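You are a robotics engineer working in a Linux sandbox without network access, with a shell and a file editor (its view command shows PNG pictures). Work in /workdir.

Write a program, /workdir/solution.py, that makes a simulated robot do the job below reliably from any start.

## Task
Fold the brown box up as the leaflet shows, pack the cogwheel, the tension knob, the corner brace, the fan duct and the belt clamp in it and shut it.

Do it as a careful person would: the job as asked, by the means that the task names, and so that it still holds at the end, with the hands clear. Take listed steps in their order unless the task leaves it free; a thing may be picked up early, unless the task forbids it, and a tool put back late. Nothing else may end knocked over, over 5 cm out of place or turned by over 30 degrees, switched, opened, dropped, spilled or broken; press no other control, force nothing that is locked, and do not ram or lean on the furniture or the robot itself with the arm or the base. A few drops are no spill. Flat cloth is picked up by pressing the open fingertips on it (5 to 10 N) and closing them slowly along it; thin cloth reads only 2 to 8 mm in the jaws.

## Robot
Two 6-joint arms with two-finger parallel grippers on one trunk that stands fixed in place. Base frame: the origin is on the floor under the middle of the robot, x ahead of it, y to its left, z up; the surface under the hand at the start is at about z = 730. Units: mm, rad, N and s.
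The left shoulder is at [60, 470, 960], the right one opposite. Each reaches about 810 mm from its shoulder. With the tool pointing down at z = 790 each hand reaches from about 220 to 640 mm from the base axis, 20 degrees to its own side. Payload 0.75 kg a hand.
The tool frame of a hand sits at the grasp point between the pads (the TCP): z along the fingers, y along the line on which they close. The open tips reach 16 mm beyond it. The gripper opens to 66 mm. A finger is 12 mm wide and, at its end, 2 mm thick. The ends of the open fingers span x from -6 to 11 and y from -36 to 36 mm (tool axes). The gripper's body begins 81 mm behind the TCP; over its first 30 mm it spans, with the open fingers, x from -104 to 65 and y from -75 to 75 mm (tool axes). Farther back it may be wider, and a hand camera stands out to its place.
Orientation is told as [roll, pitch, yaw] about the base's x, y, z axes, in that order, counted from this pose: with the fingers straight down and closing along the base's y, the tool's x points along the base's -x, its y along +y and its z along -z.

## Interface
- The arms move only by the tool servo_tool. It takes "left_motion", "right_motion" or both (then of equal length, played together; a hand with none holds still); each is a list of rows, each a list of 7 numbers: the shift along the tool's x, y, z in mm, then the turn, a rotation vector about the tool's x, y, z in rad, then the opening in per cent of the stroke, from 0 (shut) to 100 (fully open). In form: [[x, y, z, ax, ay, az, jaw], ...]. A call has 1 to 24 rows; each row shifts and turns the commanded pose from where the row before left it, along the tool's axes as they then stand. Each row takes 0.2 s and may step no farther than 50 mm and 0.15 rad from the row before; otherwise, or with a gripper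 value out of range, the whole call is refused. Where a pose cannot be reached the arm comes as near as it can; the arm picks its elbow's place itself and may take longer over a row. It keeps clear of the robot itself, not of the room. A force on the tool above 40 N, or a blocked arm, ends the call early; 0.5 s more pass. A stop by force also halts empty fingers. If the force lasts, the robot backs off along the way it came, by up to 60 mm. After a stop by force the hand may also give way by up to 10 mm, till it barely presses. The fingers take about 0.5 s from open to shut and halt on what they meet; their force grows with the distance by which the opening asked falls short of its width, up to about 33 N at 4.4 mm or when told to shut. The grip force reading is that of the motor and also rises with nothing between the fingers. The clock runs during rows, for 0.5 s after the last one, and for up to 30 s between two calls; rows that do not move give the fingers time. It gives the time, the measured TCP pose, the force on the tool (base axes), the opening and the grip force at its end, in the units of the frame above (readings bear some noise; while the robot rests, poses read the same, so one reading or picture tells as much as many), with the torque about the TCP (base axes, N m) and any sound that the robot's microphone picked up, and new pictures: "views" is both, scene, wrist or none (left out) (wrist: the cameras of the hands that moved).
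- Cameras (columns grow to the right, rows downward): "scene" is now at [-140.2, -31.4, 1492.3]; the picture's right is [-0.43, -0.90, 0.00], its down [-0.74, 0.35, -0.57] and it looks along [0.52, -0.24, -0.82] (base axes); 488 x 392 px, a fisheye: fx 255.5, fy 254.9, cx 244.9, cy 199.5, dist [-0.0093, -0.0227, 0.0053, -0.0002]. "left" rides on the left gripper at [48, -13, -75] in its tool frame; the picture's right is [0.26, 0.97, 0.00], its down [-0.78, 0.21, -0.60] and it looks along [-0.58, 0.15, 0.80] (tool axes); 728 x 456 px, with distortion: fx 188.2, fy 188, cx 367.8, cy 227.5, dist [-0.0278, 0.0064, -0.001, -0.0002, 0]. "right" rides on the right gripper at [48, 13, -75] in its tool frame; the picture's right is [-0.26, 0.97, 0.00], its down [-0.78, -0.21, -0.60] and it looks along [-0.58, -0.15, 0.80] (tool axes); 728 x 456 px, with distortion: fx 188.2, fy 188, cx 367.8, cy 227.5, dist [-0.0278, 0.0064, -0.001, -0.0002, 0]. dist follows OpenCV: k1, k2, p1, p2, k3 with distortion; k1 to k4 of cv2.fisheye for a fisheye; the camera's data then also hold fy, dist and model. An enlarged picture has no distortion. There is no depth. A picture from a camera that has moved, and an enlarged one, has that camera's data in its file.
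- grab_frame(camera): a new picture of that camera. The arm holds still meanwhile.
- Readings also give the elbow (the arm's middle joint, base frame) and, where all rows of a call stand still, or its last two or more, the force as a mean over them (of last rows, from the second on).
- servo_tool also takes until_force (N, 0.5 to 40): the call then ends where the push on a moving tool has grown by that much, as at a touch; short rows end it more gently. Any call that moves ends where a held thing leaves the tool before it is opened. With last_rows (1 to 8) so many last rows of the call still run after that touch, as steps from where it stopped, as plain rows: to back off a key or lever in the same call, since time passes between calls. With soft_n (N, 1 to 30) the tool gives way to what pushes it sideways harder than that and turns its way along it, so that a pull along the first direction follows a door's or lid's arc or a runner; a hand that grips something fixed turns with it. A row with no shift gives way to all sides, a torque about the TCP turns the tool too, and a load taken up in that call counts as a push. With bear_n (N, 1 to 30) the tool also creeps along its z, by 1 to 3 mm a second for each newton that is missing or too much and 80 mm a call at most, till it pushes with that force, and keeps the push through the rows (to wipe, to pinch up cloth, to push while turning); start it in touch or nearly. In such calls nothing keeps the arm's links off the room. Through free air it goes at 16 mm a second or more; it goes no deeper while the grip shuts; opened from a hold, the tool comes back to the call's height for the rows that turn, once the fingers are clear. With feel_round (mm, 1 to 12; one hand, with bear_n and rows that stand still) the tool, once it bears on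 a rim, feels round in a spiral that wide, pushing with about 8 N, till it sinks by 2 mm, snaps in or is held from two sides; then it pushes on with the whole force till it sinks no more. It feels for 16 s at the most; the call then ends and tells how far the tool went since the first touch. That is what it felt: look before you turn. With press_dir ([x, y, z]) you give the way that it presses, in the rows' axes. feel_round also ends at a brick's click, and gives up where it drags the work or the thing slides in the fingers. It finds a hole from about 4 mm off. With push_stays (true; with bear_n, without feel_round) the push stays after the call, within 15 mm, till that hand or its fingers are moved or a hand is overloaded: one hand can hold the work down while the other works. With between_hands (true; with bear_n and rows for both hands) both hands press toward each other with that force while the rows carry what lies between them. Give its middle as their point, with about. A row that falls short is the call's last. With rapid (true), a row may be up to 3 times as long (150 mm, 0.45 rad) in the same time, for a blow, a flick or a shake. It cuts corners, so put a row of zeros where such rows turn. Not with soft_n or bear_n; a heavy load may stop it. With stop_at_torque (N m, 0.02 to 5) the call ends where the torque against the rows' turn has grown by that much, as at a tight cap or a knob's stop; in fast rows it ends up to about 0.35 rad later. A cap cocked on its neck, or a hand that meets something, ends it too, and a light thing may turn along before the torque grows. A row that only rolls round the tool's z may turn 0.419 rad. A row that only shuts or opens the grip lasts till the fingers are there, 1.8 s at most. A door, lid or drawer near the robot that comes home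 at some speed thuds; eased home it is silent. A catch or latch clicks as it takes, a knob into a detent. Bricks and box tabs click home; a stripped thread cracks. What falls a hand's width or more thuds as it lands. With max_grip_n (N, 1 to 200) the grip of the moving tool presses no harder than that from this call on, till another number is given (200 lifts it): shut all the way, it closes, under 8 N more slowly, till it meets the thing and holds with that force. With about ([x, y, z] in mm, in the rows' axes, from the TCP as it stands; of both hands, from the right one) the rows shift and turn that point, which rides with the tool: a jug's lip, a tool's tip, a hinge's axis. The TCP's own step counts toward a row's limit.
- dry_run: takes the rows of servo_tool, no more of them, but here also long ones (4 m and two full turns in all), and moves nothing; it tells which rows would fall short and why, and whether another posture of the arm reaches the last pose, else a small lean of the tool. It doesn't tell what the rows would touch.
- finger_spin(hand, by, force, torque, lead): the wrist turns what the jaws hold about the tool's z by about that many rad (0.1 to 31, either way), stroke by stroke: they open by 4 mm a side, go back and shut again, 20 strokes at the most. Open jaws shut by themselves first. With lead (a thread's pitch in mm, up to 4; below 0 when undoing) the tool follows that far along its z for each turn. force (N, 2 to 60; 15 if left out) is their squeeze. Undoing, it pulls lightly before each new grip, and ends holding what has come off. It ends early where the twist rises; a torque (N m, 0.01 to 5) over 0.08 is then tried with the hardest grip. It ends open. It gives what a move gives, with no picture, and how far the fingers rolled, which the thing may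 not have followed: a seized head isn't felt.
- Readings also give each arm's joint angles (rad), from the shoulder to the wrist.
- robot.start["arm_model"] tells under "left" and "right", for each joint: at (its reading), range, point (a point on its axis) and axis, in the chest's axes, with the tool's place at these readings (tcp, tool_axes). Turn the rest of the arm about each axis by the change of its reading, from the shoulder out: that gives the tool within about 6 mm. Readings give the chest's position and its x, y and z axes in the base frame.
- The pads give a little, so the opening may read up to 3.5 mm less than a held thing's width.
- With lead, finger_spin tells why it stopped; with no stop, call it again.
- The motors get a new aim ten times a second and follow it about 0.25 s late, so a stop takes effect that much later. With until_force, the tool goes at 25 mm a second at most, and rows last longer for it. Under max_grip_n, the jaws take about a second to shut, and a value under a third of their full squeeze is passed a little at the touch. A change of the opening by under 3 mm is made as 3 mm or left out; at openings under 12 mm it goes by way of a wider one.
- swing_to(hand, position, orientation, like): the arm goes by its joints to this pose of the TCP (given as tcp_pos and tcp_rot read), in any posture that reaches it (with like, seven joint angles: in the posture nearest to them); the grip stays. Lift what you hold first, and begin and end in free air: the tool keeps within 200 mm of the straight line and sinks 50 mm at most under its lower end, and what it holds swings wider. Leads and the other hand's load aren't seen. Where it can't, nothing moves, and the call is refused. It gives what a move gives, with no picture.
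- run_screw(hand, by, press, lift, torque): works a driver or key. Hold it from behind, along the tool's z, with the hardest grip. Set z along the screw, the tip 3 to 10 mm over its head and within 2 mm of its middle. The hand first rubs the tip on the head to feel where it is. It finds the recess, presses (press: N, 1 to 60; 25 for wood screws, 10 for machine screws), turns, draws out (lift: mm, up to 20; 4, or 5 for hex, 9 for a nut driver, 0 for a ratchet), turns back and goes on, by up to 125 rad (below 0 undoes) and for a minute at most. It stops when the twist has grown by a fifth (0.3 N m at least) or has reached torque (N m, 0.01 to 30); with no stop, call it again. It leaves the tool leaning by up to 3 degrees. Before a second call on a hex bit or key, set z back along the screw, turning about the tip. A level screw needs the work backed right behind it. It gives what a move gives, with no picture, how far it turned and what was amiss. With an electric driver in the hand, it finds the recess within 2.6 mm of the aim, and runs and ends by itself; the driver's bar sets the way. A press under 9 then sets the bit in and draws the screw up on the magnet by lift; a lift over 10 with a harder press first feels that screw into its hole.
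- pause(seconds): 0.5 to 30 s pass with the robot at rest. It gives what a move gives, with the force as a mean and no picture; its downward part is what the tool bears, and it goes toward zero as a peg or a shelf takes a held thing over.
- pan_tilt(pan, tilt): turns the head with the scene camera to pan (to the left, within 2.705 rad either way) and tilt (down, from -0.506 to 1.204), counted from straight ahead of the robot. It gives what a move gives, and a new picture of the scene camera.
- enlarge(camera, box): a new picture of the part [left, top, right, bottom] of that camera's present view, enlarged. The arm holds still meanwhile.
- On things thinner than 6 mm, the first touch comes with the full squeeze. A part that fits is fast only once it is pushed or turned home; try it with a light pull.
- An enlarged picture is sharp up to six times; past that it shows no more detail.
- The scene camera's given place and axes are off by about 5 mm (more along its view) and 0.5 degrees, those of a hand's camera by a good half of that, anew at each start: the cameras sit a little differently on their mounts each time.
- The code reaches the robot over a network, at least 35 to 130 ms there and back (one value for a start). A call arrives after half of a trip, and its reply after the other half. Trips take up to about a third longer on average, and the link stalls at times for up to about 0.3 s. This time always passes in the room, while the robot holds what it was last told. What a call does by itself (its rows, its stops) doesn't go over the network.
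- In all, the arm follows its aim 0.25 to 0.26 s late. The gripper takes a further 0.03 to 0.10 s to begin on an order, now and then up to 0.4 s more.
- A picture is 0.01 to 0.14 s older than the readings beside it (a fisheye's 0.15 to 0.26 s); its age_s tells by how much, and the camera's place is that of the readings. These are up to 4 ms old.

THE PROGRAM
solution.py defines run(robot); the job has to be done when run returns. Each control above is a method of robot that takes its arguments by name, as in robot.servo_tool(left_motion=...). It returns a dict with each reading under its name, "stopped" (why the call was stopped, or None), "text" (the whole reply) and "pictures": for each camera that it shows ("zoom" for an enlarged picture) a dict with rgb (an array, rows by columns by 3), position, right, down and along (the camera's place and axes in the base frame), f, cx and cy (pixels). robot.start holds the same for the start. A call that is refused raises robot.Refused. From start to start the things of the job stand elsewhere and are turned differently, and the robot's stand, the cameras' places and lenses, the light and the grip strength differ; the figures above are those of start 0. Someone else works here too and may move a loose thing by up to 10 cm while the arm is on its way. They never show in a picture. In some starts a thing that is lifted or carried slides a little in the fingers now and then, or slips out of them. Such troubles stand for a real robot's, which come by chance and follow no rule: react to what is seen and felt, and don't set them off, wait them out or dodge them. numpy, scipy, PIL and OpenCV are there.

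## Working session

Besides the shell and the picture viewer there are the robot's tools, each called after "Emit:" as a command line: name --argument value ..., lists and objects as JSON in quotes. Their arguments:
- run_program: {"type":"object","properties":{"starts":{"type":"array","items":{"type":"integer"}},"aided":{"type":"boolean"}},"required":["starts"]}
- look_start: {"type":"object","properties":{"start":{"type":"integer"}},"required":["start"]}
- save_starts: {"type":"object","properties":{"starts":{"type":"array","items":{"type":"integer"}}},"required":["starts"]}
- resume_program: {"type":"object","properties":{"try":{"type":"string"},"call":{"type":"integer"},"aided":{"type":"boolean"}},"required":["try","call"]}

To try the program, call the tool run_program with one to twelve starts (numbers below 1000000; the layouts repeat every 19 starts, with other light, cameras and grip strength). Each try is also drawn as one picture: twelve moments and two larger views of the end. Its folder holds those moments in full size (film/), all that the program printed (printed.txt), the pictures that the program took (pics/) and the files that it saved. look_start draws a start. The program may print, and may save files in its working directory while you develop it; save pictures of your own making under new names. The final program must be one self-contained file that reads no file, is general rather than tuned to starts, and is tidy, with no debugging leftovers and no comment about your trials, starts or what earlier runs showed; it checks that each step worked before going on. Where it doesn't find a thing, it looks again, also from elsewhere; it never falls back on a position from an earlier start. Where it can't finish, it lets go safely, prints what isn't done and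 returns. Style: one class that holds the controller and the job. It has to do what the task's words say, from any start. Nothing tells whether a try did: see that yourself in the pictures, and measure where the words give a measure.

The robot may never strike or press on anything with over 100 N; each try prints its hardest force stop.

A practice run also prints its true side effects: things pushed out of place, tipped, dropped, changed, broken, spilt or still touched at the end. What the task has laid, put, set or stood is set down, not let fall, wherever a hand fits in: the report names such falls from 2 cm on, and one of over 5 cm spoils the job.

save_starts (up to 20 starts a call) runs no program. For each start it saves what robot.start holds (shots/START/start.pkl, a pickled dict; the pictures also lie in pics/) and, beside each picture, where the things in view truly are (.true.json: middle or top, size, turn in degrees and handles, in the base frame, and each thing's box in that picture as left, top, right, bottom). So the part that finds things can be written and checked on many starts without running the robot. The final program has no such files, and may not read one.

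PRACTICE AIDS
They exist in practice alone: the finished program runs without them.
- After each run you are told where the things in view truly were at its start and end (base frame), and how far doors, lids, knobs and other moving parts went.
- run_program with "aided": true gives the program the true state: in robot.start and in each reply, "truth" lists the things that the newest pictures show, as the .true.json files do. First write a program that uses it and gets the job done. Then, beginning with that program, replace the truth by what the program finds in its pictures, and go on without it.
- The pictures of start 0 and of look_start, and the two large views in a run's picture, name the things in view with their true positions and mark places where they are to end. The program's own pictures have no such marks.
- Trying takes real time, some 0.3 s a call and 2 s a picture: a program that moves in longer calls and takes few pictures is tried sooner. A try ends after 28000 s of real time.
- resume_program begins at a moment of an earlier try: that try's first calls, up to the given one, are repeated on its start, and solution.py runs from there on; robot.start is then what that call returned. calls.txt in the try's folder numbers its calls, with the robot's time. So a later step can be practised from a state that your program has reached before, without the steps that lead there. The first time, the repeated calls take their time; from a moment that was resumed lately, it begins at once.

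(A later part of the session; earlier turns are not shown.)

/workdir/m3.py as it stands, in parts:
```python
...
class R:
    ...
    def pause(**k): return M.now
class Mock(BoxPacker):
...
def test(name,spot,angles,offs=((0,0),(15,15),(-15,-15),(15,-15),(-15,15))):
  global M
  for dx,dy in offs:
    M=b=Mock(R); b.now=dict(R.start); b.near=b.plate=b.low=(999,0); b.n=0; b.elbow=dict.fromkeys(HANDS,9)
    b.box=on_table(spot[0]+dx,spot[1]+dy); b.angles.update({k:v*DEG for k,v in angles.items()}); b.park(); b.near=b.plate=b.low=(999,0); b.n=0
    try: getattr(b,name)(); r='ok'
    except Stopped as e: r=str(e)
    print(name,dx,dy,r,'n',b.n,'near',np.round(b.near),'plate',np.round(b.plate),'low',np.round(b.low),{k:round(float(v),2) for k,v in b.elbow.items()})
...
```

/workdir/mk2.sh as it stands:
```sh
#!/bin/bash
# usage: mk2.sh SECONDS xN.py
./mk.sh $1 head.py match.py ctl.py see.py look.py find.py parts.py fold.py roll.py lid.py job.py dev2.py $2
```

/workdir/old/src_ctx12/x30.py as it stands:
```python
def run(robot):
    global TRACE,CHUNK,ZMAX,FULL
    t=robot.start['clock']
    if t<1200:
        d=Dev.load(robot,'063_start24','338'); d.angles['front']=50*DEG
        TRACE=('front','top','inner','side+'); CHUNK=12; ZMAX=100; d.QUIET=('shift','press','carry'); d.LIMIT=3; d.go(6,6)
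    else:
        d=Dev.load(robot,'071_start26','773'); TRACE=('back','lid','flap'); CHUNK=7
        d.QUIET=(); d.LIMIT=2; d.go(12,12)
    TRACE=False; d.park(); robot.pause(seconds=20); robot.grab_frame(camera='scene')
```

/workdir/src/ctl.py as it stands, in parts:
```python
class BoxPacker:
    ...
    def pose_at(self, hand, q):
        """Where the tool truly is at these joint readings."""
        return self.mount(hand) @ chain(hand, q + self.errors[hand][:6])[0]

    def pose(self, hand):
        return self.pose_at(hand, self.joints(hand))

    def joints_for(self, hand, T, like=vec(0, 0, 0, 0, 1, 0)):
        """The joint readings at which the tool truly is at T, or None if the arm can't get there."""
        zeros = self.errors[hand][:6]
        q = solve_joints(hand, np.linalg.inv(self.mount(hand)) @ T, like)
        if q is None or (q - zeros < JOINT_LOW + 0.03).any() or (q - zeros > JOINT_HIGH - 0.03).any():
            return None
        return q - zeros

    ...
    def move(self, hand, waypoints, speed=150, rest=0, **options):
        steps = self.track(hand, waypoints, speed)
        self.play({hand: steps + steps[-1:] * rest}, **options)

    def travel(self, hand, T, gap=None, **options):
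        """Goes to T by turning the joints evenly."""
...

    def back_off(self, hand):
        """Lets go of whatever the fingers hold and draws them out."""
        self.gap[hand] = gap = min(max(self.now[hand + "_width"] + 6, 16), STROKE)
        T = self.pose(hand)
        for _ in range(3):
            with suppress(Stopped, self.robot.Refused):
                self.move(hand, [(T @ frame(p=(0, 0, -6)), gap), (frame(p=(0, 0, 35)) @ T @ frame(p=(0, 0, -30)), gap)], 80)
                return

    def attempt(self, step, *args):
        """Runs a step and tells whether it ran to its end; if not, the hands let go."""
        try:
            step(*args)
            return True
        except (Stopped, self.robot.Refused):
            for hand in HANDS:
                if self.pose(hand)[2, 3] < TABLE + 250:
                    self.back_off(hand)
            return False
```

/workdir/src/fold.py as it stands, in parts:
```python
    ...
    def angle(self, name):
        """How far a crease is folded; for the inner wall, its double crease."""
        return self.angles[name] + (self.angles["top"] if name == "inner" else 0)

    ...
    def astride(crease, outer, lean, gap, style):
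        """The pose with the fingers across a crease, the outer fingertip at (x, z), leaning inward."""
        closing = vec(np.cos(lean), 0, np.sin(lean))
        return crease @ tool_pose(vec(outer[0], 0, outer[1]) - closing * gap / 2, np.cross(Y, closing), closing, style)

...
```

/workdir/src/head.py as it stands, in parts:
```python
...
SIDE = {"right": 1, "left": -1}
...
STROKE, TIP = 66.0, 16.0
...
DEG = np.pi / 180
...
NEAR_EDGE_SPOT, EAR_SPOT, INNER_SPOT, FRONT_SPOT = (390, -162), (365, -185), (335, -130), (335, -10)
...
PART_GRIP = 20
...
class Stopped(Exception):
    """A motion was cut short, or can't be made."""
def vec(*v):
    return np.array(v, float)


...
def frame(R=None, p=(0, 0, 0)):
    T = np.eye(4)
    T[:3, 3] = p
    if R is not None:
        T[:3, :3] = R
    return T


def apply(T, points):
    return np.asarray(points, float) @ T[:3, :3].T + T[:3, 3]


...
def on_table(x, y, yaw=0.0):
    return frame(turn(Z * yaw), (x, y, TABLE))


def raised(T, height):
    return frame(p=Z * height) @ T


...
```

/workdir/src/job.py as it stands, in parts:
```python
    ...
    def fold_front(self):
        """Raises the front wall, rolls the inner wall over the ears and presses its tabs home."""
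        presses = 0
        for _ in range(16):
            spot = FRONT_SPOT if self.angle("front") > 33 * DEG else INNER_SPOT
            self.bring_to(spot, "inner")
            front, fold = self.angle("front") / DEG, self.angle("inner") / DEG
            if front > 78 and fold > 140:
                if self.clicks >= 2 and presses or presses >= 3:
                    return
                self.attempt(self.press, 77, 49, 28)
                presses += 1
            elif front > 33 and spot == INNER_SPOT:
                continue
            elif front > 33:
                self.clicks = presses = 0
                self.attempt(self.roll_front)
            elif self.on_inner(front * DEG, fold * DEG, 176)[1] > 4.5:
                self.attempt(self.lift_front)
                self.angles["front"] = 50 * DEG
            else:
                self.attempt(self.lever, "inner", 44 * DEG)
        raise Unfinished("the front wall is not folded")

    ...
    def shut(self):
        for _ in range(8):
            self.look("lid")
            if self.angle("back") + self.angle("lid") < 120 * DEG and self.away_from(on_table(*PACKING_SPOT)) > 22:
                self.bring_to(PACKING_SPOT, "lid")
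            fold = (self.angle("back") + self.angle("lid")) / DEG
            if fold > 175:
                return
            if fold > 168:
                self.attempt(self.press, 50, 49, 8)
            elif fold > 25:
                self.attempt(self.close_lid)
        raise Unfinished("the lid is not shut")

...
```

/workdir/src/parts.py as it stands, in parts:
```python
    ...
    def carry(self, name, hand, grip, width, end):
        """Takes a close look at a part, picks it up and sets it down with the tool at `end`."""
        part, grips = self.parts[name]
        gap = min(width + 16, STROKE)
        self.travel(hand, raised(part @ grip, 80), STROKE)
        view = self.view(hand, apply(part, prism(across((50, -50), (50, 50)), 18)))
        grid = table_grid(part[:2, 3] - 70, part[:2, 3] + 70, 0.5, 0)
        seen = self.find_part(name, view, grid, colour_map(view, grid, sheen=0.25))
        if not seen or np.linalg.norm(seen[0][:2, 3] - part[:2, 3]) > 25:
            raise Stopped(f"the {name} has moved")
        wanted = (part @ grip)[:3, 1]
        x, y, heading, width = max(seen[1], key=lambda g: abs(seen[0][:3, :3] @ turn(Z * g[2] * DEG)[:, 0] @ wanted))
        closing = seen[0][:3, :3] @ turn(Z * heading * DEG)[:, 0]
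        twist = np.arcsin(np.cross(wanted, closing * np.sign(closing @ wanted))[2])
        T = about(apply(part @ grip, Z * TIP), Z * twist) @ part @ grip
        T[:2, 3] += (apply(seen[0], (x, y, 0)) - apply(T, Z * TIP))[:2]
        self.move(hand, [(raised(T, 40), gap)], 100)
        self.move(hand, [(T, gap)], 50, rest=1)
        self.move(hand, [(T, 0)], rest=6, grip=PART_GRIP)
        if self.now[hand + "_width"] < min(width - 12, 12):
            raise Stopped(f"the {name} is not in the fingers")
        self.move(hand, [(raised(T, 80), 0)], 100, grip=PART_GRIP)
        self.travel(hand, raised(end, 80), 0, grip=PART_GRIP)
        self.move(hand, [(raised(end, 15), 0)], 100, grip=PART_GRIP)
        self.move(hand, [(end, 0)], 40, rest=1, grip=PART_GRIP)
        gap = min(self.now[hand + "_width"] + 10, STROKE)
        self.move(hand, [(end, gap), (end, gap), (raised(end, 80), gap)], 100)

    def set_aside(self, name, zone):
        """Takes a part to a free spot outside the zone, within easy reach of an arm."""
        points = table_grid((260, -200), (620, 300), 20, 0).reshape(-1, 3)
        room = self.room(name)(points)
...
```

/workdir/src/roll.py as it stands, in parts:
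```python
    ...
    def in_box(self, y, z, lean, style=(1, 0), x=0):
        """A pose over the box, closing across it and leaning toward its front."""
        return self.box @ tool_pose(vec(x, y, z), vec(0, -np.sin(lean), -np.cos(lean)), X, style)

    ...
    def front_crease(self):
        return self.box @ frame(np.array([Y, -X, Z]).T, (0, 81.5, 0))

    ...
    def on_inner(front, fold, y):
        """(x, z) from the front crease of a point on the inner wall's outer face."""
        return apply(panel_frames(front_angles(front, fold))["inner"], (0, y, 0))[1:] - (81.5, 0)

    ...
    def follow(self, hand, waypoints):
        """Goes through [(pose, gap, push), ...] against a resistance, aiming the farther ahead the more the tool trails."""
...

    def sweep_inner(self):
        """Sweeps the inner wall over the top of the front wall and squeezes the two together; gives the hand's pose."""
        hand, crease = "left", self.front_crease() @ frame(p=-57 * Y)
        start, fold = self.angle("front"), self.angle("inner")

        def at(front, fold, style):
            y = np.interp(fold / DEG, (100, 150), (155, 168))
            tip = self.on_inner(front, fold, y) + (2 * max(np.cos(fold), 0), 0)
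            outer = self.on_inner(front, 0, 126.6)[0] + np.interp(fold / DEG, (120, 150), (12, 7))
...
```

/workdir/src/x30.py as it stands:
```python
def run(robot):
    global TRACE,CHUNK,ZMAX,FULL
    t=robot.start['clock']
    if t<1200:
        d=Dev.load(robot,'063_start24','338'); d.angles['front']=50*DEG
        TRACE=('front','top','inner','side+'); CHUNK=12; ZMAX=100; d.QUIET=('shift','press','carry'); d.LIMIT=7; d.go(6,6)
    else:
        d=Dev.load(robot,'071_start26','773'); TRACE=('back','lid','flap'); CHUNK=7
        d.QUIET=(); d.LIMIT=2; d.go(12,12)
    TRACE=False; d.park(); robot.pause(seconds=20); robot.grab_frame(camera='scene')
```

Emit:
resume_program --try "063_start24" --call 338 --aided true

```text
start 24: the program ran to its end; ended at 1307 s after 190 calls; force stops 0; side effects: none; picture: runs/081_start24/film.png
truly, at the start (base frame, mm): brown box middle [335.0, -94.0, 731.0], turned 172.0 degrees; cogwheel middle [511.0, 274.0, 738.0], turned -123.0 degrees; brown box inside top [335.0, -95.0, 733.0], turned 172.0 degrees; tension knob middle [527.0, 43.0, 738.0], turned 127.0 degrees; corner brace middle [401.0, 141.0, 739.0], turned -25.0 degrees; fan duct middle [302.0, 245.0, 738.0], turned 179.0 degrees; belt clamp middle [587.0, 135.0, 738.0], turned -148.0 degrees; bed arm middle [482.0, 424.0, 744.0], turned -88.0 degrees; bed spacer middle [390.0, 375.0, 738.0], turned -90.0 degrees; bed spacer middle [390.0, 425.0, 738.0], turned -90.0 degrees; bed spacer middle [390.0, 475.0, 738.0], turned -90.0 degrees; top bearing middle [325.0, 360.0, 735.0], turned -90.0 degrees; bed plate middle [315.0, 445.0, 734.0], turned -94.0 degrees; lift leaflet middle [689.0, 540.0, 863.0], turned -90.0 degrees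; hand knob middle [265.0, 360.0, 739.0], turned -90.0 degrees; brown box right side middle [227.0, -77.0, 731.0], turned to -0.0 degrees (shut 90.0, open 0.0)
truly, at the end (base frame, mm): brown box middle [340.0, -23.0, 732.0], turned 177.0 degrees; cogwheel middle [511.0, 274.0, 738.0], turned -123.0 degrees; brown box inside top [340.0, -25.0, 733.0], turned 177.0 degrees; tension knob middle [527.0, 43.0, 738.0], turned 127.0 degrees; corner brace middle [401.0, 141.0, 739.0], turned -25.0 degrees; fan duct middle [302.0, 245.0, 738.0], turned 179.0 degrees; belt clamp middle [587.0, 135.0, 738.0], turned -148.0 degrees; top bearing middle [325.0, 360.0, 735.0], turned -90.0 degrees; bed spacer middle [390.0, 375.0, 738.0], turned -90.0 degrees; bed spacer middle [390.0, 425.0, 738.0], turned -90.0 degrees; bed plate middle [315.0, 445.0, 734.0], turned -94.0 degrees; hand knob middle [265.0, 360.0, 739.0], turned -90.0 degrees; bed spacer middle [390.0, 475.0, 738.0], turned -90.0 degrees; brown box lid flap middle [322.0, -320.0, 732.0], turned to 0.0 degrees (shut 90.0, open 0.0); bed arm middle [482.0, 424.0, 744.0], turned -88.0 degrees; stepper driver middle [335.0, -585.0, 742.0], turned -81.0 degrees
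truly, parts that move: brown box right side turns from 90 (shut) to 0 (open) degrees: -0 at the start, -0 to 91.8 on the way, 85.4 at the end; brown box inner wall turns from 90 (shut) to 0 (open) degrees: 19.9 at the start, 19.8 to 121.2 on the way, 69.6 at the end; brown box wall top turns from 90 (shut) to 0 (open) degrees: 2.6 at the start, 2.5 to 69.9 on the way, 38.2 at the end; brown box left front ear turns from 90 (shut) to 0 (open) degrees: 89.4 at the start, 88.2 to 93.2 on the way, 88.3 at the end; brown box front wall turns from 90 (shut) to 0 (open) degrees: 48.2 at the start, 46.9 to 90.7 on the way, 52.4 at the end; brown box right front ear turns from 90 (shut) to 0 (open) degrees: 89.3 at the start, 88.2 to 102.3 on the way, 88.3 at the end; brown box left side turns from 90 (shut) to 0 (open) degrees: 84.7 at the start, 84.7 to 91.5 on the way, 84.8 at the end; brown box back wall turns from 90 (shut) to 0 (open) degrees: -0 at the start, -0.2 to 2.9 on the way, 0 at the end
```

```bash
cd /workdir && ./lg 081 | cut -c1-220 | head -90
```

```text
##### 081_start24 
== 6 the front wall (call 338) > 342 shift (333,-13,0.4) [50,4,13]true[47,2,20] > 355 roll_front
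358r -38,24 w40 F-8,6 (333,-12,0.0) 47,2,20,85
359r -38,25 w2 F6,9 (332,-12,0.0) 47,2,20,90
361l 152,40|140,48 w14 F5,5  47,2,20,90
362l 95,64|79,74 w20 F9,4  87,4,21,90
363l 91,64|68,76 w26 F10,2 (332,-13,0.0) 91,8,27,90
364l 90,63|67,76 w26 F0,5  91,8,28,90
365l 92,62|68,75 w27 F-3,5  90,7,28,90
366l 98,53|67,67 w34 F9,7  91,12,36,90
367l 99,48|62,62 w39 F8,10  91,17,52,90
368l 102,39|61,51 w43 F8,10  91,20,84,90
369l 102,39|61,50 w43 F10,8  91,20,84,90
370l 100,39|59,51 w42 F8,6  91,18,84,90
371l 96,37|55,46 w42 F12,8  91,18,90,90
372l 93,32|48,40 w45 F10,7  91,17,98,90
373l 93,32|48,39 w46 F-3,4  91,17,99,90
374l 95,29|50,37 w46 F-11,5  90,17,105,90
375l 90,25|49,30 w41 F8,9  90,20,110,90
376l 92,21|51,27 w41 F-9,9  90,22,113,90
377l 88,17|54,20 w34 F6,9 (331,-12,0.0) 89,29,116,90
378l 89,14|55,17 w34 F-6,7  90,32,118,90
379l 82,13|74,13 w8 F19,19  91,58,121,90
380l 83,12|74,12 w9 F2,15  91,60,120,90
382l 83,11|74,10 w9 F6,19 (331,-11,0.0) 90,62,118,90
383l 84,11|74,9 w11 F10,16  91,63,116,90
384l 88,13|73,8 w15 F17,21  91,64,115,90
385l 92,13|74,5 w19 F18,20 (331,-12,0.0) 91,70,110,91
386l 94,21|63,7 w34 F8,2 (332,-7,0.0) 89,57,106,87
387l 112,81|47,81 w66 F-1,-6 (332,-33,-2.0) 52,38,69,85 > 392 shift (334,-14,0.0) [51,72,35]true[52,38,69] > 404 roll_front
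407r -36,26 w40 F-6,4 (333,-14,-1.0) 52,38,69,85
408r -36,25 w2 F6,8 (332,-14,-1.0) 52,38,69,90
410l 132,37|99,52 w36 F7,4  52,38,69,90
411l 95,36|51,46 w44 F11,3  77,41,74,90
412l 98,31|54,40 w45 F6,5  74,43,82,90
413l 97,31|53,39 w44 F11,9  74,40,86,90
414l 97,31|53,39 w44 F11,8  75,40,86,90
415l 95,30|51,38 w44 F2,9  75,39,87,90
416l 93,26|49,33 w45 F8,7  79,38,92,91
417l 91,22|49,27 w42 F7,5  83,38,98,91
418l 91,20|49,26 w42 F-11,-1  83,38,98,91
419l 92,20|50,26 w42 F-10,-2  83,38,98,91
420l 94,23|52,28 w42 F8,4  83,39,98,91
421l 94,18|55,22 w39 F10,3  86,45,100,91
422l 93,17|56,20 w36 F10,3  86,47,101,91
423l 91,17|58,19 w33 F11,5  87,49,103,91
424l 83,17|75,17 w8 F4,9 (333,-16,-1.0) 90,61,119,90
425l 84,16|75,16 w9 F-6,17  90,61,118,90
427l 84,14|75,14 w9 F6,20 (333,-15,-1.0) 90,65,115,90
428l 86,14|76,12 w10 F9,19  91,67,113,90
429l 89,15|75,11 w14 F12,20  91,68,112,91
430l 92,16|75,9 w18 F14,20  91,69,111,91
431l 98,17|70,5 w31 F-16,3 (331,-12,0.0) 90,60,113,90
432l 109,81|43,81 w66 F2,-7 (332,-33,-2.0) 52,38,69,85 > 437 shift (332,-11,-0.1) [51,72,35]true[52,38,69] > 449 roll_front
452r -38,26 w40 F-8,6 (332,-10,-1.0) 52,38,69,85
453r -38,26 w2 F4,8 (331,-10,-1.0) 52,38,69,90
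455l 131,36|99,50 w35 F8,4  52,39,69,90
456l 95,37|51,47 w45 F11,3  76,41,73,90
457l 98,32|54,40 w45 F8,5  73,43,82,90
458l 95,31|51,39 w45 F11,9  74,39,86,90
459l 93,27|49,34 w45 F7,8  78,38,91,92
460l 91,25|49,31 w42 F9,8  80,36,95,91
461l 91,24|49,30 w43 F-12,3  81,35,98,91
462l 90,22|50,28 w41 F4,8 (330,-10,-1.0) 82,34,100,91
463l 93,14|56,17 w38 F6,4 (329,-10,-1.0) 87,42,107,91
464l 94,16|56,19 w38 F9,1  87,45,105,91
465l 92,18|55,21 w38 F10,3  86,46,99,91
466l 88,18|54,21 w35 F5,4  86,46,99,91
467l 89,16|57,18 w32 F11,4  87,50,101,91
468l 83,17|75,17 w8 F10,9 (331,-12,-1.0) 90,61,118,90
469l 83,16|74,16 w9 F-5,18  90,62,118,90
471l 83,14|74,14 w9 F7,20 (330,-10,0.0) 90,65,114,90
472l 84,15|74,13 w11 F10,20  91,67,113,91
473l 88,15|74,11 w14 F15,20  91,68,112,91
474l 91,16|74,9 w18 F18,22  91,69,111,91
475l 99,18|70,5 w32 F10,1 (330,-9,0.0) 90,62,112,90
476l 110,81|45,81 w66 F1,-6 (331,-30,-3.0) 52,39,69,85 (332,-30,-2.1) [52,72,33]true[52,39,69] > 485 roll_front
488r -36,28 w40 F-7,5  52,39,69,85
489r -36,28 w2 F3,10 (332,-30,-3.0) 52,39,69,90
491l 133,36|101,50 w35 F8,5  52,39,70,90
492l 95,37|54,46 w43 F12,4  78,42,73,90
493l 99,33|57,41 w43 F6,6  74,43,82,90
494l 98,32|56,41 w43 F9,6  74,43,82,90
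495l 97,32|55,40 w43 F12,7  74,43,82,90
496l 95,30|50,37 w46 F11,6  75,41,85,90
497l 94,29|49,37 w46 F11,8  76,38,88,90
498l 95,28|49,35 w46 F1,9  77,37,90,90
499l 91,27|48,33 w43 F10,10  78,35,93,90
500l 92,25|49,32 w44 F-11,8 (331,-30,-3.0) 80,32,98,90
501l 92,25|49,31 w44 F-13,5  80,32,99,90
```

```bash
cd /workdir
./lg 077 | cut -c1-120 | head -32; ./lg 078 | cut -c1-120 | head -24; ls old; grep -n "def roll_front" -A48 old/src_ctx10/roll.py | cut -c1-170
```

```text
##### 077_start24 
== 6 the front wall (call 338) > 342 shift (372,-46,0.0) [50,4,13]true[47,2,20] > 355 roll_front
358r -39,24 w40 F-8,4 (371,-46,0.0) 47,2,20,85
359r -38,25 w2 F5,9 (373,-45,-1.0) 47,2,20,90
361l 147,35|136,43 w14 F7,4  47,2,20,90
362l 96,59|81,68 w17 F11,2  88,3,20,90
363l 89,60|69,70 w22 F12,3 (372,-46,-1.0) 91,11,31,90
364l 89,60|69,70 w22 F9,4  91,11,31,90
365l 89,60|69,71 w23 F4,5  91,11,31,90
366l 91,52|67,63 w26 F10,10  91,16,44,90
367l 91,52|68,63 w26 F7,9  91,16,44,90
368l 90,53|66,64 w26 F6,10  91,17,44,90
369l 97,41|67,53 w33 F8,8  86,19,83,90
370l 99,42|68,53 w32 F8,6  85,17,85,90
371l 99,43|69,54 w32 F9,5  85,15,83,90
372l 102,43|68,53 w36 F10,8  86,15,89,90
373l 99,42|65,52 w36 F11,8  90,15,89,91
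374l 98,41|64,51 w36 F12,8  91,15,89,91
375l 98,40|63,48 w36 F12,7  91,16,96,91
376l 95,36|57,42 w39 F12,6  91,16,102,91
377l 95,34|57,40 w39 F-13,6  91,16,105,91
378l 96,32|58,39 w39 F-14,5  90,16,109,91
379l 92,29|53,33 w39 F13,6  90,15,113,91
380l 91,25|52,30 w39 F-5,7  90,16,115,91
381l 91,24|53,29 w39 F2,8  90,17,117,91
382l 85,19|52,22 w33 F11,8 (372,-45,-1.0) 90,21,120,91
383l 88,16|54,19 w34 F-16,-1  90,24,122,91
384l 88,16|55,19 w34 F-3,1  90,22,124,91
385l 83,14|75,14 w8 F15,18 (372,-44,-2.0) 91,58,122,91
386l 84,13|75,13 w8 F-1,18  91,59,120,91
387l 84,13|75,13 w9 F-1,18  90,60,119,91
388l 84,11|75,11 w9 F-3,15  90,60,119,91
##### 078_start24 
== 6 the front wall (call 338) > 342 shift (372,-46,0.3) [50,4,13]true[47,2,20] > 355 roll_front
358r -38,24 w40 F-6,5 (371,-46,0.0) 47,2,20,85
359r -37,25 w2 F-0,20  47,2,20,90
361l 148,34|136,42 w14 F7,4  47,2,20,90
362l 95,59|80,68 w17 F11,2  88,3,20,91
363l 71,72|52,83 w22 F10,1  91,12,34,91
364l 69,69|49,80 w22 F3,5  91,13,37,91
365l 69,69|49,80 w22 F3,5  91,13,37,91
366l 69,61|45,74 w28 F12,9  91,16,46,91
367l 69,62|45,74 w28 F11,8 (370,-46,0.0) 91,16,46,91
368l 69,60|44,73 w28 F11,8  91,16,46,91
369l 69,59|41,72 w31 F8,15  91,20,46,91
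370l 70,58|42,71 w31 F9,15  91,21,46,91
371l 69,59|41,71 w31 F8,15  91,22,46,91
372l 74,52|42,63 w34 F8,17  80,54,52,91
373l 73,52|42,63 w34 F7,17  80,56,52,91
374l 73,52|41,63 w34 F6,17  80,57,51,91
375l 74,52|42,61 w33 F6,22  80,59,51,91
376l 74,51|42,60 w33 F6,22  80,60,50,91
377l 73,50|41,59 w33 F6,22  80,63,50,91
378l 74,50|37,58 w38 F7,24  79,65,48,91
379l 75,49|38,57 w38 F5,24 (370,-46,-1.0) 79,67,48,91
380l 75,49|38,57 w38 F4,24  79,69,48,91
src5
src_ctx10
src_ctx11
src_ctx12
src_ctx8
src_ctx9
81:    def roll_front(self):
82-        """Sweeps the inner wall over the top of the front wall, squeezes the two together and drags the tabs down.
83-
84-        The fingertip first bears near the double crease, so that the crease that is farther from it folds too."""
85-        hand, crease = "left", self.front_crease()
86-        start, fold = self.angle("front"), self.angle("inner")
87-
88-        def at(front, fold, style):
89-            y = np.interp(fold / DEG, (105, 154), (148, 170))
90-            tip = self.on_inner(front, fold, y) + (2 * max(np.cos(fold), 0), 0)
91-            outer = self.on_inner(front, 0, 126.6)[0] + np.interp(fold / DEG, (120, 150), (9, 4))
92-            lean = np.interp(front + fold, np.radians((90, 180)), (-35 * DEG, 0))
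93-            gap = np.clip((outer - tip[0]) / np.cos(lean), 14, 62)
94-            push = -220 / (y - 128) * (np.sin(fold) * Z + max(np.cos(fold), 0) * crease[:3, 0])
95-            return self.astride(crease, tip + gap * vec(np.cos(lean), np.sin(lean)), lean, gap, style), gap, push
96-
97-        def pinched(z, style):
98-            return self.astride(crease, (1.5, z), 0, 10, style)
99-
100-        rise = [(a, fold) for a in np.linspace(start, np.pi / 2, 4)]
101-        over = [(np.pi / 2, b) for b in np.linspace(fold, 154 * DEG, 9)[1:]]
102-        style = self.easiest(hand, lambda style: [at(*a, style)[0] for a in rise[::3] + over[1::3]] + [pinched(3, style)],
103-                             tilts=(0, 10, -10, 20, -20))
104-        first, gap, _ = at(start - 16 * DEG, fold, style)
105-        self.travel(hand, frame(p=15 * crease[:3, 0] + 45 * Z) @ first, gap)
106-        self.move(hand, [(first, gap)], 80)
107-        self.move(hand, [at(*a, style)[:2] for a in rise], 40)
108-        ahead = frame(p=self.follow(hand, [at(*a, style) for a in over]) * (0, 0, 1))
109-        for z in (12, 9, 6):
110-            self.move(hand, [(ahead @ pinched(z, style), 0, -6 * Z)], 25, rest=4)
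111-            if self.now[hand + "_width"] < 11:
112-                break
113-        for grip in (20, 14, 10, 7):
114-            self.move(hand, [(pinched(3, style), 0, -22 * Z)], 40, rest=2, grip=grip)
115-        self.move(hand, [(pinched(3, style), 24, -10 * Z)], 20, rest=2)
116-        self.move(hand, [(pinched(3, style), 24), (pinched(70, style), 24)], 80)
```

```bash
cd /workdir
python3 - <<'E'
p='src/roll.py'; s=open(p).read()
a=s.index('    def sweep_inner(self):')
s=s[:a]+'''    def over_front(self, tip, lean, gap, force=0, slant=0):
        """A waypoint with the left fingers across the front wall, the inner fingertip at (x, z) and pushing down and in."""
        crease, lean = self.front_crease() @ frame(p=-57 * Y), lean * DEG
        push = -force * (np.cos(slant * DEG) * Z + np.sin(slant * DEG) * crease[:3, 0])
        return self.astride(crease, tip + gap * vec(np.cos(lean), np.sin(lean)), lean, gap, (1, 0)), gap, push

    def inner_tip(self):
        return apply(np.linalg.inv(self.front_crease()) @ self.pose("left"), (0, -self.now["left_width"] / 2, TIP))[::2]

    def bend_top(self):
        """Sets the front wall upright and bends the inner wall in over its top.

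        The fingertip bears close to the double crease, so that the first crease folds even if it is the stiffer one."""
        start, fold = self.angle("front"), self.angle("inner")
        way = [self.on_inner(a, fold, 143) + (2, 0) for a in (start - 16 * DEG, *np.linspace(start, np.pi / 2, 4))]
        self.travel("left", *self.over_front(way[0] + (15, 45), -35, 32)[:2])
        self.move("left", [self.over_front(way[0], -35, 32)], 80)
        self.move("left", [self.over_front(tip, -35, 32) for tip in way[1:]], 40, rest=1)
        force, swept = 7, -np.inf
        for _ in range(22):
            tip = self.inner_tip()
            last, swept = swept, np.arctan2(-tip[0], tip[1] - 46.5) / DEG
            if swept > 115 or force > 31:
                break
            force += np.interp(swept - last, (3, 12, 25), (2.5, 0, -1.5))
            lean, slant = np.interp(swept, (40, 115), (-35, -15)), np.clip(100 - swept, 0, 55)
            self.move("left", [self.over_front(tip, lean, 32, force, slant)], 30, rest=1)
        return force

    def pinch_front(self, force):
        """Wedges the inner wall down and squeezes it against the front wall, at its foot."""
        self.move("left", [self.over_front(vec(-20, 30), -8, 28, min(force, 14))], 20, rest=1)
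        lower = self.follow("left", [self.over_front(vec(-20, 20), -3, 27, 9), self.over_front(vec(-19, 15), 0, 26, 7)])[2]
        for z in (13, 10, 7):
            self.move("left", [(self.over_front(vec(-8.5, z + lower), 0, 10)[0], 0, -6 * Z)], 25, rest=4)
            if self.now["left_width"] < 11:
                return self.move("left", [(self.over_front(vec(-8.5, z), 0, 10)[0], 0, -19 * Z)], 40, rest=2, grip=11)
        raise Stopped("the inner wall does not close")

    def seat_tabs(self):
        """Rocks the pinch inward, so that the inner fingertip drags the inner wall down till its tabs click home."""
        tip = self.inner_tip()
        T, gap, _ = self.over_front(tip, 0, 9)
        for lean in (6, 12, 18, 22):
            rocked = self.over_front(tip, lean, 9 * np.cos(lean * DEG) + (48 - tip[1]) * np.sin(lean * DEG))
            if self.clicks < 2 and self.joints_for("left", rocked[0]) is not None:
                T, gap, _ = rocked
                self.move("left", [(T, 0, -23 * Z)], 12, rest=4)
        self.move("left", [(T, gap + 12, -8 * Z)], 20, rest=2)

    def roll_front(self):
        """Rolls the inner wall down with the left hand and gets its tabs into their slots.

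        The right holds the far side upright meanwhile, which keeps the box in place and stops the front wall."""
        side = self.in_box(-38, 24, -35 * DEG, x=86.5)
        self.travel("right", raised(side, 60), 40)
        self.move("right", [(side, 40)], 80, rest=1)
        self.move("right", [(side, 0), (side, 0), (side, 0), (side, 0, 7 * self.box[:3, 1] - 18 * Z)], 40)
        try:
            self.pinch_front(self.bend_top())
            self.move("right", [(side, 0), (side, 30), (side, 30), (side @ frame(p=-110 * Z), 30)], 100)
            self.seat_tabs()
        finally:                                                     # the fingers open wide, as the inner wall may spring up
            z = self.inner_tip()[1] + 4
            self.move("left", [self.over_front(vec(-58, z + up), 0, STROKE) for up in (0, 65)], 60)
'''
open(p,'w').write(s)
E
python3 - <<'E'
exec(open('/workdir/m3.py').read().split("if __name__")[0])
b=Mock(R); b.now=dict(R.start); b.box=on_table(*FRONT_SPOT)
T=b.over_front(vec(-10,20),0,30)[0]; print(T[:3,:3], apply(np.linalg.inv(b.front_crease())@T,(0,-15,TIP)))
print(b.on_inner(np.pi/2,22*DEG,143))
E
sed -i "s/d.LIMIT=7; d.go(6,6)/d.LIMIT=2; d.go(6,6)/" src/x30.py; ./mk2.sh 1500 x30.py
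```

```text
[[-1.  0.  0.]
 [ 0.  1.  0.]
 [ 0.  0. -1.]] [-10. -57.  20.]
[-3.  62.8]
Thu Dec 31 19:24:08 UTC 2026
```

Emit:
resume_program --try "063_start24" --call 338 --aided true

```text
start 24: the program ran to its end; ended at 1035 s after 57 calls; force stops 1, the hardest at 40 N; side effects: none; picture: runs/082_start24/film.png
truly, at the start (base frame, mm): brown box middle [335.0, -94.0, 731.0], turned 172.0 degrees; cogwheel middle [511.0, 274.0, 738.0], turned -123.0 degrees; brown box inside top [335.0, -95.0, 733.0], turned 172.0 degrees; tension knob middle [527.0, 43.0, 738.0], turned 127.0 degrees; corner brace middle [401.0, 141.0, 739.0], turned -25.0 degrees; fan duct middle [302.0, 245.0, 738.0], turned 179.0 degrees; belt clamp middle [587.0, 135.0, 738.0], turned -148.0 degrees; bed arm middle [482.0, 424.0, 744.0], turned -88.0 degrees; bed spacer middle [390.0, 375.0, 738.0], turned -90.0 degrees; bed spacer middle [390.0, 425.0, 738.0], turned -90.0 degrees; bed spacer middle [390.0, 475.0, 738.0], turned -90.0 degrees; top bearing middle [325.0, 360.0, 735.0], turned -90.0 degrees; bed plate middle [315.0, 445.0, 734.0], turned -94.0 degrees; lift leaflet middle [689.0, 540.0, 863.0], turned -90.0 degrees; hand knob middle [265.0, 360.0, 739.0], turned -90.0 degrees; brown box right side middle [227.0, -77.0, 731.0], turned to -0.0 degrees (shut 90.0, open 0.0)
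truly, at the end (base frame, mm): brown box middle [334.0, -18.0, 732.0], turned 180.0 degrees; cogwheel middle [511.0, 274.0, 738.0], turned -123.0 degrees; brown box inside top [334.0, -20.0, 733.0], turned 180.0 degrees; tension knob middle [527.0, 43.0, 738.0], turned 127.0 degrees; corner brace middle [402.0, 140.0, 739.0], turned -25.0 degrees; fan duct middle [302.0, 245.0, 738.0], turned 179.0 degrees; belt clamp middle [587.0, 135.0, 738.0], turned -148.0 degrees; top bearing middle [325.0, 360.0, 735.0], turned -90.0 degrees; bed spacer middle [390.0, 375.0, 738.0], turned -90.0 degrees; bed spacer middle [390.0, 425.0, 738.0], turned -90.0 degrees; bed plate middle [315.0, 445.0, 734.0], turned -94.0 degrees; hand knob middle [265.0, 360.0, 739.0], turned -90.0 degrees; brown box lid flap middle [332.0, -316.0, 732.0], turned to 0.0 degrees (shut 90.0, open 0.0); bed spacer middle [390.0, 475.0, 738.0], turned -90.0 degrees; bed arm middle [482.0, 424.0, 744.0], turned -88.0 degrees; stepper driver middle [335.0, -585.0, 742.0], turned -81.0 degrees
truly, parts that move: brown box right side turns from 90 (shut) to 0 (open) degrees: -0 at the start, -0 to 80.1 on the way, 79.9 at the end; brown box inner wall turns from 90 (shut) to 0 (open) degrees: 19.9 at the start, 19.8 to 42.4 on the way, 19.9 at the end; brown box wall top turns from 90 (shut) to 0 (open) degrees: 2.6 at the start, 2.4 to 31.4 on the way, 13 at the end; brown box left front ear turns from 90 (shut) to 0 (open) degrees: 89.4 at the start, 89.4 to 155.7 on the way, 92.6 at the end; brown box front wall turns from 90 (shut) to 0 (open) degrees: 48.2 at the start, 46.8 to 92.6 on the way, 53.1 at the end; brown box right front ear turns from 90 (shut) to 0 (open) degrees: 89.3 at the start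, 89.2 to 104.6 on the way, 89.8 at the end; brown box left side turns from 90 (shut) to 0 (open) degrees: 84.7 at the start, 84.7 to 91.4 on the way, 84.8 at the end; brown box back wall turns from 90 (shut) to 0 (open) degrees: -0 at the start, -0 to -0 on the way, 0 at the end
```

```bash
cd /workdir && ./lg 082 | cut -c1-160 | head -50
```

```text
##### 082_start24 
== 6 the front wall (call 338) > 342 shift (333,-13,0.0) [50,4,12]true[47,2,20] > 355 roll_front
358r -38,25 w40 F-8,5 (333,-13,0.0) 47,2,20,85
359r -37,25 w2 F-2,15 (335,-12,-1.0) 47,2,20,91
361l 158,21|132,39 w32 F6,6 (335,-11,-1.0) 47,2,20,91
362l 109,45|83,63 w32 F8,4  88,3,20,91
363l 106,45|80,64 w32 F-1,2  90,3,20,91
364l 105,46|79,64 w32 F7,4  91,5,20,91
365l 104,45|78,63 w32 F9,4 (334,-11,-1.0) 91,6,22,91
366l 102,46|76,64 w32 F9,3  91,8,24,91
367l 100,46|74,64 w31 F13,4 (334,-12,0.0) 91,10,27,91
368l 95,48|70,66 w31 F13,3  91,12,31,91
369l 90,48|64,66 w31 F12,4 (333,-12,0.0) 92,15,35,91
370l 86,48|60,66 w31 F14,5  92,18,38,91
371l 80,49|54,67 w32 F14,6  92,21,39,91
372l 80,49|52,66 w32 F18,10  92,25,39,91
373l 80,48|51,64 w33 F22,13  92,26,40,91
374l 79,48|50,64 w33 F23,19  93,26,40,91
375l 79,47|50,64 w33 F25,21  93,27,40,91
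376l 78,47|50,63 w33 F25,23  93,27,40,91
377l 78,48|49,64 w33 F28,26  93,27,40,91 !! 378 (left hand):  40 N
378l 80,48|52,60 w31 F-2,6 (333,-13,0.0) 92,31,42,91 STOP roll_front self.pinch_front(self.bend_top()) (334,-14,-0.0) [50,17,22]true[53,13,20] FAILED Unfinished
```

```bash
cd /workdir
python3 - <<'E'
p='src/roll.py'; s=open(p).read()
a=s.index('    def over_front(self, tip')
s=s[:a]+'''    def over_front(self, outer, lean, gap, force=0, slant=0):
        """A waypoint with the left fingers across the front wall, the outer tip at (x, z), pushing down and inward."""
        crease = self.front_crease() @ frame(p=-57 * Y)
        push = -force * (np.cos(slant * DEG) * Z + np.sin(slant * DEG) * crease[:3, 0])
        return self.astride(crease, outer, lean * DEG, gap, (1, 0)), gap, push

    def outer_tip(self):
        return apply(np.linalg.inv(self.front_crease()) @ self.pose("left"), (0, self.now["left_width"] / 2, TIP))[::2]

    def hold_side(self, push):
        """Holds the far side upright with the right hand, which keeps the box in place and stops the front wall."""
        side = self.in_box(-38, 24, -35 * DEG, x=86.5)
        self.travel("right", raised(side, 60), 40)
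        self.move("right", [(side, 40)], 80, rest=1)
        self.move("right", [(side, 0), (side, 0), (side, 0), (side, 0, self.box[:3, :3] @ push)], 40)

    def leave_side(self):
        side = self.pose_at("right", self.aim["right"])
        self.move("right", [(side, 0), (side, 30), (side, 30), (side @ frame(p=-110 * Z), 30)], 100)

    def bend_top(self):
        """Sets the front wall upright and bends the inner wall in over its top.

        The fingertip bears close to the double crease, so that the first crease folds even if it is the stiffer one."""
        start, fold, gap = self.angle("front"), self.angle("inner"), 50
        way = [self.on_inner(a, fold, 143) for a in (start - 16 * DEG, *np.linspace(start, np.pi / 2, 4))]
        self.hold_side(vec(0, 6, -18))
        self.travel("left", *self.over_front(way[0] + (15, 45), -35, gap)[:2])
        self.move("left", [self.over_front(way[0], -35, gap)], 80)
        self.move("left", [self.over_front(tip, -35, gap) for tip in way[1:]], 40, rest=1)
        force, swept = 9, -np.inf
        for _ in range(24):
            tip = self.outer_tip()
            last, swept, radius = swept, np.arctan2(-tip[0], tip[1] - 46.5) / DEG, np.hypot(tip[0], tip[1] - 46.5)
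            force += np.interp(swept - last, (3, 12, 25), (2.5, 0, -1.5))
            if swept > 115 or force > 33:
                break
            slant = np.clip(75 - swept - 3 * (radius - 17), 5, 50)
            self.move("left", [self.over_front(tip, np.interp(swept, (20, 100), (-35, 5)), gap, force, slant)], 30, rest=1)
        self.now = self.robot.pause(seconds=8)
        self.move("left", [self.over_front(tip, lean, gap) for tip, lean in (
            (tip, 0), ((-9, 62), -15), ((15, 68), -35), ((35, 77), -35), ((45, 125), -35))], 50)
        self.leave_side()

    def sweep_inner(self):
        """Sweeps the inner wall down with the inner fingertip and squeezes it against the front wall, at its foot."""
        start, fold = self.angle("front"), self.angle("inner")

        def at(front, fold, force=0):
            y = np.interp(fold / DEG, (100, 150), (155, 168))
            tip = self.on_inner(front, fold, y) + (2 * max(np.cos(fold), 0), 0)
            outer = self.on_inner(front, 0, 126.6)[0] + np.interp(fold / DEG, (120, 150), (12, 7))
            lean = np.interp((front + fold) / DEG, (90, 180, 244), (-35, -15, -3))
            gap = np.clip((outer - tip[0]) / np.cos(lean * DEG), 14, 62)
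            return self.over_front(tip + gap * vec(np.cos(lean * DEG), np.sin(lean * DEG)), lean, gap,
                                   force * 27 / (y - 128), max(90 - fold / DEG, 0))

        first, gap, _ = at(start - 16 * DEG, fold)
        self.travel("left", frame(p=15 * self.box[:3, 1] + 45 * Z) @ first, gap)
        self.move("left", [(first, gap)], 80)
        self.move("left", [at(a, fold) for a in np.linspace(start, np.pi / 2, 4)], 40)
        lower = self.follow("left", [at(np.pi / 2, b, 8.5) for b in np.linspace(fold, 152 * DEG, 7)[1:]])[2]
        for z in (13, 10, 7):
            self.move("left", [(self.over_front((1.5, z + lower), 0, 10)[0], 0, -6 * Z)], 25, rest=4)
            if self.now["left_width"] < 11:
                self.move("left", [(self.over_front((1.5, z), 0, 10)[0], 0, -19 * Z)], 40, rest=2, grip=11)
                return
        raise Stopped("the inner wall does not close")

    def seat_tabs(self):
        """Rocks the pinch inward, so that the inner fingertip drags the inner wall down till its tabs click home."""
        inner = self.outer_tip() - (9, 0)
        T, gap, _ = self.over_front(inner + (9, 0), 0, 9)
        for lean in (6, 12, 18, 22):
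            across = vec(np.cos(lean * DEG), np.sin(lean * DEG))
            wider = across @ (9, 48 - inner[1])
            rocked = self.over_front(inner + wider * across, lean, wider)[0]
            if self.clicks < 2 and self.joints_for("left", rocked) is not None:
                T, gap = rocked, wider
                self.move("left", [(T, 0, -23 * Z)], 12, rest=4)
        self.move("left", [(T, gap + 12, -8 * Z)], 20, rest=2)

    def roll_front(self):
        """Rolls the inner wall down with the left hand and gets its tabs into their slots."""
        self.hold_side(vec(0, 0, -10))
        try:
            self.sweep_inner()
            self.leave_side()
            self.seat_tabs()
        finally:                                                     # the fingers open wide, as the inner wall may spring up
            z = self.outer_tip()[1]
            self.move("left", [self.over_front((8, z + up), 0, STROKE) for up in (4, 70)], 60)
'''
open(p,'w').write(s)
p='src/job.py'; s=open(p).read()
s=s.replace('''            elif front > 33:
                self.clicks''','''            elif front > 33 and fold < 48:
                self.attempt(self.bend_top)
            elif front > 33:
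                self.clicks''')
open(p,'w').write(s)
E
sed -i "s/d.LIMIT=2; d.go(6,6)/d.LIMIT=4; d.go(6,6)/" src/x30.py; ./mk2.sh 1500 x30.py; python3 - <<'E'
exec(open('/workdir/m3.py').read().split("if __name__")[0])
test('bend_top',FRONT_SPOT,dict(front=50,top=3,inner=17),((0,0),(15,-15)))
test('roll_front',FRONT_SPOT,dict(front=52,top=50,inner=22),((0,0),(15,-15)))
E
```

```text
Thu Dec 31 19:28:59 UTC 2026
bend_top 0 0 ok n 19 near [36. 17.] plate [115.  16.] low [24.  2.] {'right': 1.23, 'left': 1.12}
bend_top 15 -15 ok n 19 near [35. 17.] plate [128.  16.] low [23.  2.] {'right': 1.23, 'left': 0.95}
roll_front 0 0 ok n 21 near [41. 12.] plate [135.  15.] low [26. 18.] {'right': 1.23, 'left': 0.72}
roll_front 15 -15 ok n 19 near [41. 12.] plate [150.  15.] low [33.  2.] {'right': 1.23, 'left': 0.8}
```

Emit:
resume_program --try "063_start24" --call 338 --aided true

```text
start 24: the program ran to its end; ended at 1132 s after 97 calls; force stops 0; side effects: none; picture: runs/083_start24/film.png
truly, at the start (base frame, mm): brown box middle [335.0, -94.0, 731.0], turned 172.0 degrees; cogwheel middle [511.0, 274.0, 738.0], turned -123.0 degrees; brown box inside top [335.0, -95.0, 733.0], turned 172.0 degrees; tension knob middle [527.0, 43.0, 738.0], turned 127.0 degrees; corner brace middle [401.0, 141.0, 739.0], turned -25.0 degrees; fan duct middle [302.0, 245.0, 738.0], turned 179.0 degrees; belt clamp middle [587.0, 135.0, 738.0], turned -148.0 degrees; bed arm middle [482.0, 424.0, 744.0], turned -88.0 degrees; bed spacer middle [390.0, 375.0, 738.0], turned -90.0 degrees; bed spacer middle [390.0, 425.0, 738.0], turned -90.0 degrees; bed spacer middle [390.0, 475.0, 738.0], turned -90.0 degrees; top bearing middle [325.0, 360.0,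 735.0], turned -90.0 degrees; bed plate middle [315.0, 445.0, 734.0], turned -94.0 degrees; lift leaflet middle [689.0, 540.0, 863.0], turned -90.0 degrees; hand knob middle [265.0, 360.0, 739.0], turned -90.0 degrees; brown box right side middle [227.0, -77.0, 731.0], turned to -0.0 degrees (shut 90.0, open 0.0)
truly, at the end (base frame, mm): brown box middle [330.0, -15.0, 732.0], turned 180.0 degrees; cogwheel middle [511.0, 274.0, 738.0], turned -123.0 degrees; brown box inside top [330.0, -17.0, 733.0], turned 180.0 degrees; tension knob middle [527.0, 43.0, 738.0], turned 127.0 degrees; corner brace middle [401.0, 141.0, 739.0], turned -25.0 degrees; fan duct middle [302.0, 245.0, 738.0], turned 179.0 degrees; belt clamp middle [587.0, 135.0, 738.0], turned -148.0 degrees; top bearing middle [325.0, 360.0, 735.0], turned -90.0 degrees; bed spacer middle [390.0, 375.0, 738.0], turned -90.0 degrees; bed spacer middle [390.0, 425.0, 738.0], turned -90.0 degrees; bed plate middle [315.0, 445.0, 734.0], turned -94.0 degrees; hand knob middle [265.0, 360.0, 739.0], turned -90.0 degrees; bed spacer middle [390.0, 475.0, 738.0], turned -90.0 degrees; brown box lid flap middle [330.0, -313.0, 732.0], turned to 0.0 degrees (shut 90.0, open 0.0); bed arm middle [482.0, 424.0, 744.0], turned -88.0 degrees; stepper driver middle [335.0, -585.0, 742.0], turned -81.0 degrees
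truly, parts that move: brown box right side turns from 90 (shut) to 0 (open) degrees: -0 at the start, -0 to 90 on the way, 89.7 at the end; brown box inner wall turns from 90 (shut) to 0 (open) degrees: 19.9 at the start, 19.8 to 110.1 on the way, 85.2 at the end; brown box wall top turns from 90 (shut) to 0 (open) degrees: 2.6 at the start, 2.5 to 98.1 on the way, 93.9 at the end; brown box left front ear turns from 90 (shut) to 0 (open) degrees: 89.4 at the start, 89.4 to 116.5 on the way, 89.6 at the end; brown box front wall turns from 90 (shut) to 0 (open) degrees: 48.2 at the start, 47 to 91.7 on the way, 89.4 at the end; brown box right front ear turns from 90 (shut) to 0 (open) degrees: 89.3 at the start, 87.9 to 98.3 on the way, 89.6 at the end; brown box left side turns from 90 (shut) to 0 (open) degrees: 84.7 at the start, 84.7 to 92 on the way, 90.3 at the end; brown box back wall turns from 90 (shut) to 0 (open) degrees: -0 at the start, -0 to -0 on the way, -0 at the end
```

```bash
cd /workdir && ./lg 083 | cut -c1-160 | head -70
```

```text
##### 083_start24 
== 6 the front wall (call 338) > 342 shift (333,-13,0.1) [50,4,12]true[47,2,20] > 355 bend_top
358r -38,26 w40 F-6,5 (334,-12,0.0) 47,2,20,85
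359r -38,26 w2 F-0,16  47,2,20,90
361l 131,38|90,67 w50 F7,4 (334,-12,-1.0) 47,2,20,91
362l 80,64|39,93 w50 F10,3 (334,-11,-1.0) 89,2,20,91
363l 77,63|36,92 w50 F-2,3  91,4,20,91
364l 77,63|36,92 w50 F10,4  91,5,21,91
365l 77,63|35,91 w50 F12,4 (333,-12,0.0) 91,7,22,91
366l 75,62|34,91 w50 F11,5  91,8,24,91
367l 73,62|32,91 w50 F14,6  92,11,27,90
368l 72,61|29,87 w50 F16,7  92,14,31,90
369l 69,60|26,85 w50 F17,9  92,24,34,90
370l 67,58|22,79 w50 F12,11 (332,-12,0.0) 92,36,34,90
371l 66,55|20,72 w49 F9,14  91,45,34,91
372l 68,49|20,62 w49 F5,12  88,73,34,91
373l 68,45|20,50 w49 F6,14  87,91,34,91
374l 68,44|18,40 w50 F11,18  87,91,36,91
375l 68,44|18,40 w50 F12,19  87,92,38,91
376l 68,41|19,37 w50 F6,20  88,98,40,91
377l 65,30|16,26 w49 F-11,13  89,98,60,91 (331,-10,0.1) [55,58,36] > 388 roll_front
391r -37,26 w40 F-6,4 (331,-11,0.0) 52,57,34,85
392r -37,25 w2 F-2,11  52,57,34,90
394l 130,42|102,55 w31 F7,4  52,57,34,90
395l 95,41|54,52 w42 F11,3  74,69,36,90
396l 97,37|56,47 w43 F8,5  73,71,44,90
397l 99,33|54,41 w46 F9,8  75,69,52,90
398l 95,29|50,36 w46 F10,11  82,69,54,92
399l 94,28|49,35 w46 F-4,11  82,69,55,92
400l 92,23|50,29 w42 F8,10  86,64,67,92
401l 93,21|51,27 w43 F-14,4  87,64,70,92
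402l 98,12|60,16 w38 F9,4 (330,-11,0.0) 88,90,66,91
403l 94,15|57,18 w38 F10,3  88,89,61,91
404l 93,16|55,19 w38 F9,4  88,88,59,91
405l 89,16|56,18 w33 F10,3  88,89,61,91
406l 83,17|70,17 w13 F8,7  89,73,99,90
407l 83,18|74,18 w8 F9,12  90,70,110,90 :: 408 ['heard: click, click']
408l 83,14|74,14 w9 F-8,19  90,80,100,90
410l 92,5|71,5 w21 F1,-2 (330,-9,0.0) 89,80,99,90
411l 88,75|22,75 w66 F2,-6 (330,-10,0.0) 89,80,99,90 (330,-9,0.6) [90,89,89]true[89,80,99] > 420 press (330,-10,0.4) [89,94,86] END cpu 21 {'side-': 90, 'flap':
```

```bash
cd /workdir
python3 - <<'E'
p='src/roll.py'; s=open(p).read()
s=s.replace("swept > 115 or","swept > 106 or")
open(p,'w').write(s)
p='src/job.py'; s=open(p).read()
s=s.replace("            elif fold > 25:\n","            else:\n")
open(p,'w').write(s)
p='src/ctl.py'; s=open(p).read()
a=s.index("    def back_off"); b=s.index("    def attempt")
s=s[:a]+'''    def back_off(self, hand):
        """Lets go of whatever the fingers hold and draws them out; if that fails, first away from the other hand."""
        self.gap[hand] = gap = min(max(self.now[hand + "_width"] + 6, 16), STROKE)
        for aside in (0, 0, 60):
            T = frame(p=-aside * SIDE[hand] * Y) @ self.pose(hand) @ frame(p=-6 * Z)
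            with suppress(Stopped, self.robot.Refused):
                self.move(hand, [(T, gap), (raised(T, 35) @ frame(p=-24 * Z), gap)], 80)
                return

'''+s[b:]
open(p,'w').write(s)
p='src/parts.py'; s=open(p).read()
s=s.replace('''        self.travel(hand, raised(end, 80), 0, grip=PART_GRIP)
        self.move(hand, [(raised(end, 15), 0)], 100, grip=PART_GRIP)
''','''        try:
            self.travel(hand, raised(end, 80), 0, grip=PART_GRIP)
        except (Stopped, self.robot.Refused):
            if self.now[hand + "_width"] < min(width - 12, 12):
                raise
            self.travel(hand, raised(T, 80), 0, grip=PART_GRIP)          # the way is barred: the part goes back
            end = T
        self.move(hand, [(raised(end, 15), 0)], 100, grip=PART_GRIP)
''')
open(p,'w').write(s)
E
cat src/x25.py src/x29.py mk.sh; free -m; nproc
```

```text
def run(robot):
    Dev(robot).go()
def run(robot):
    global TRACE,CHUNK
    d=Dev(robot); d.QUIET=('shift','stand_up','carry','press')
    if d.go(0,9):
        TRACE=('back','lid','flap'); CHUNK=10; d.LIMIT=5
        if d.go(10,10):
            d.LIMIT=99
            if d.go(11,11): d.LIMIT=4; TRACE=('back','lid','flap','wing+','wing-'); d.go(12,13)
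#!/bin/bash
# usage: mk.sh SECONDS file... -> solution.py with a hard wall-clock watchdog
T=$1; shift
{ echo "import faulthandler; faulthandler.dump_traceback_later($T, exit=True)"; for f in "$@"; do cat src/$f; echo; done; } > solution.py
python3 -m py_compile solution.py && date
               total        used        free      shared  buff/cache   available
Mem:            3984         364        3530          13         331        3620
Swap:              0           0           0
2
```

```bash
cd /workdir && ./mk2.sh 7000 x25.py
```

```text
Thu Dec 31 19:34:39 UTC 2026
```

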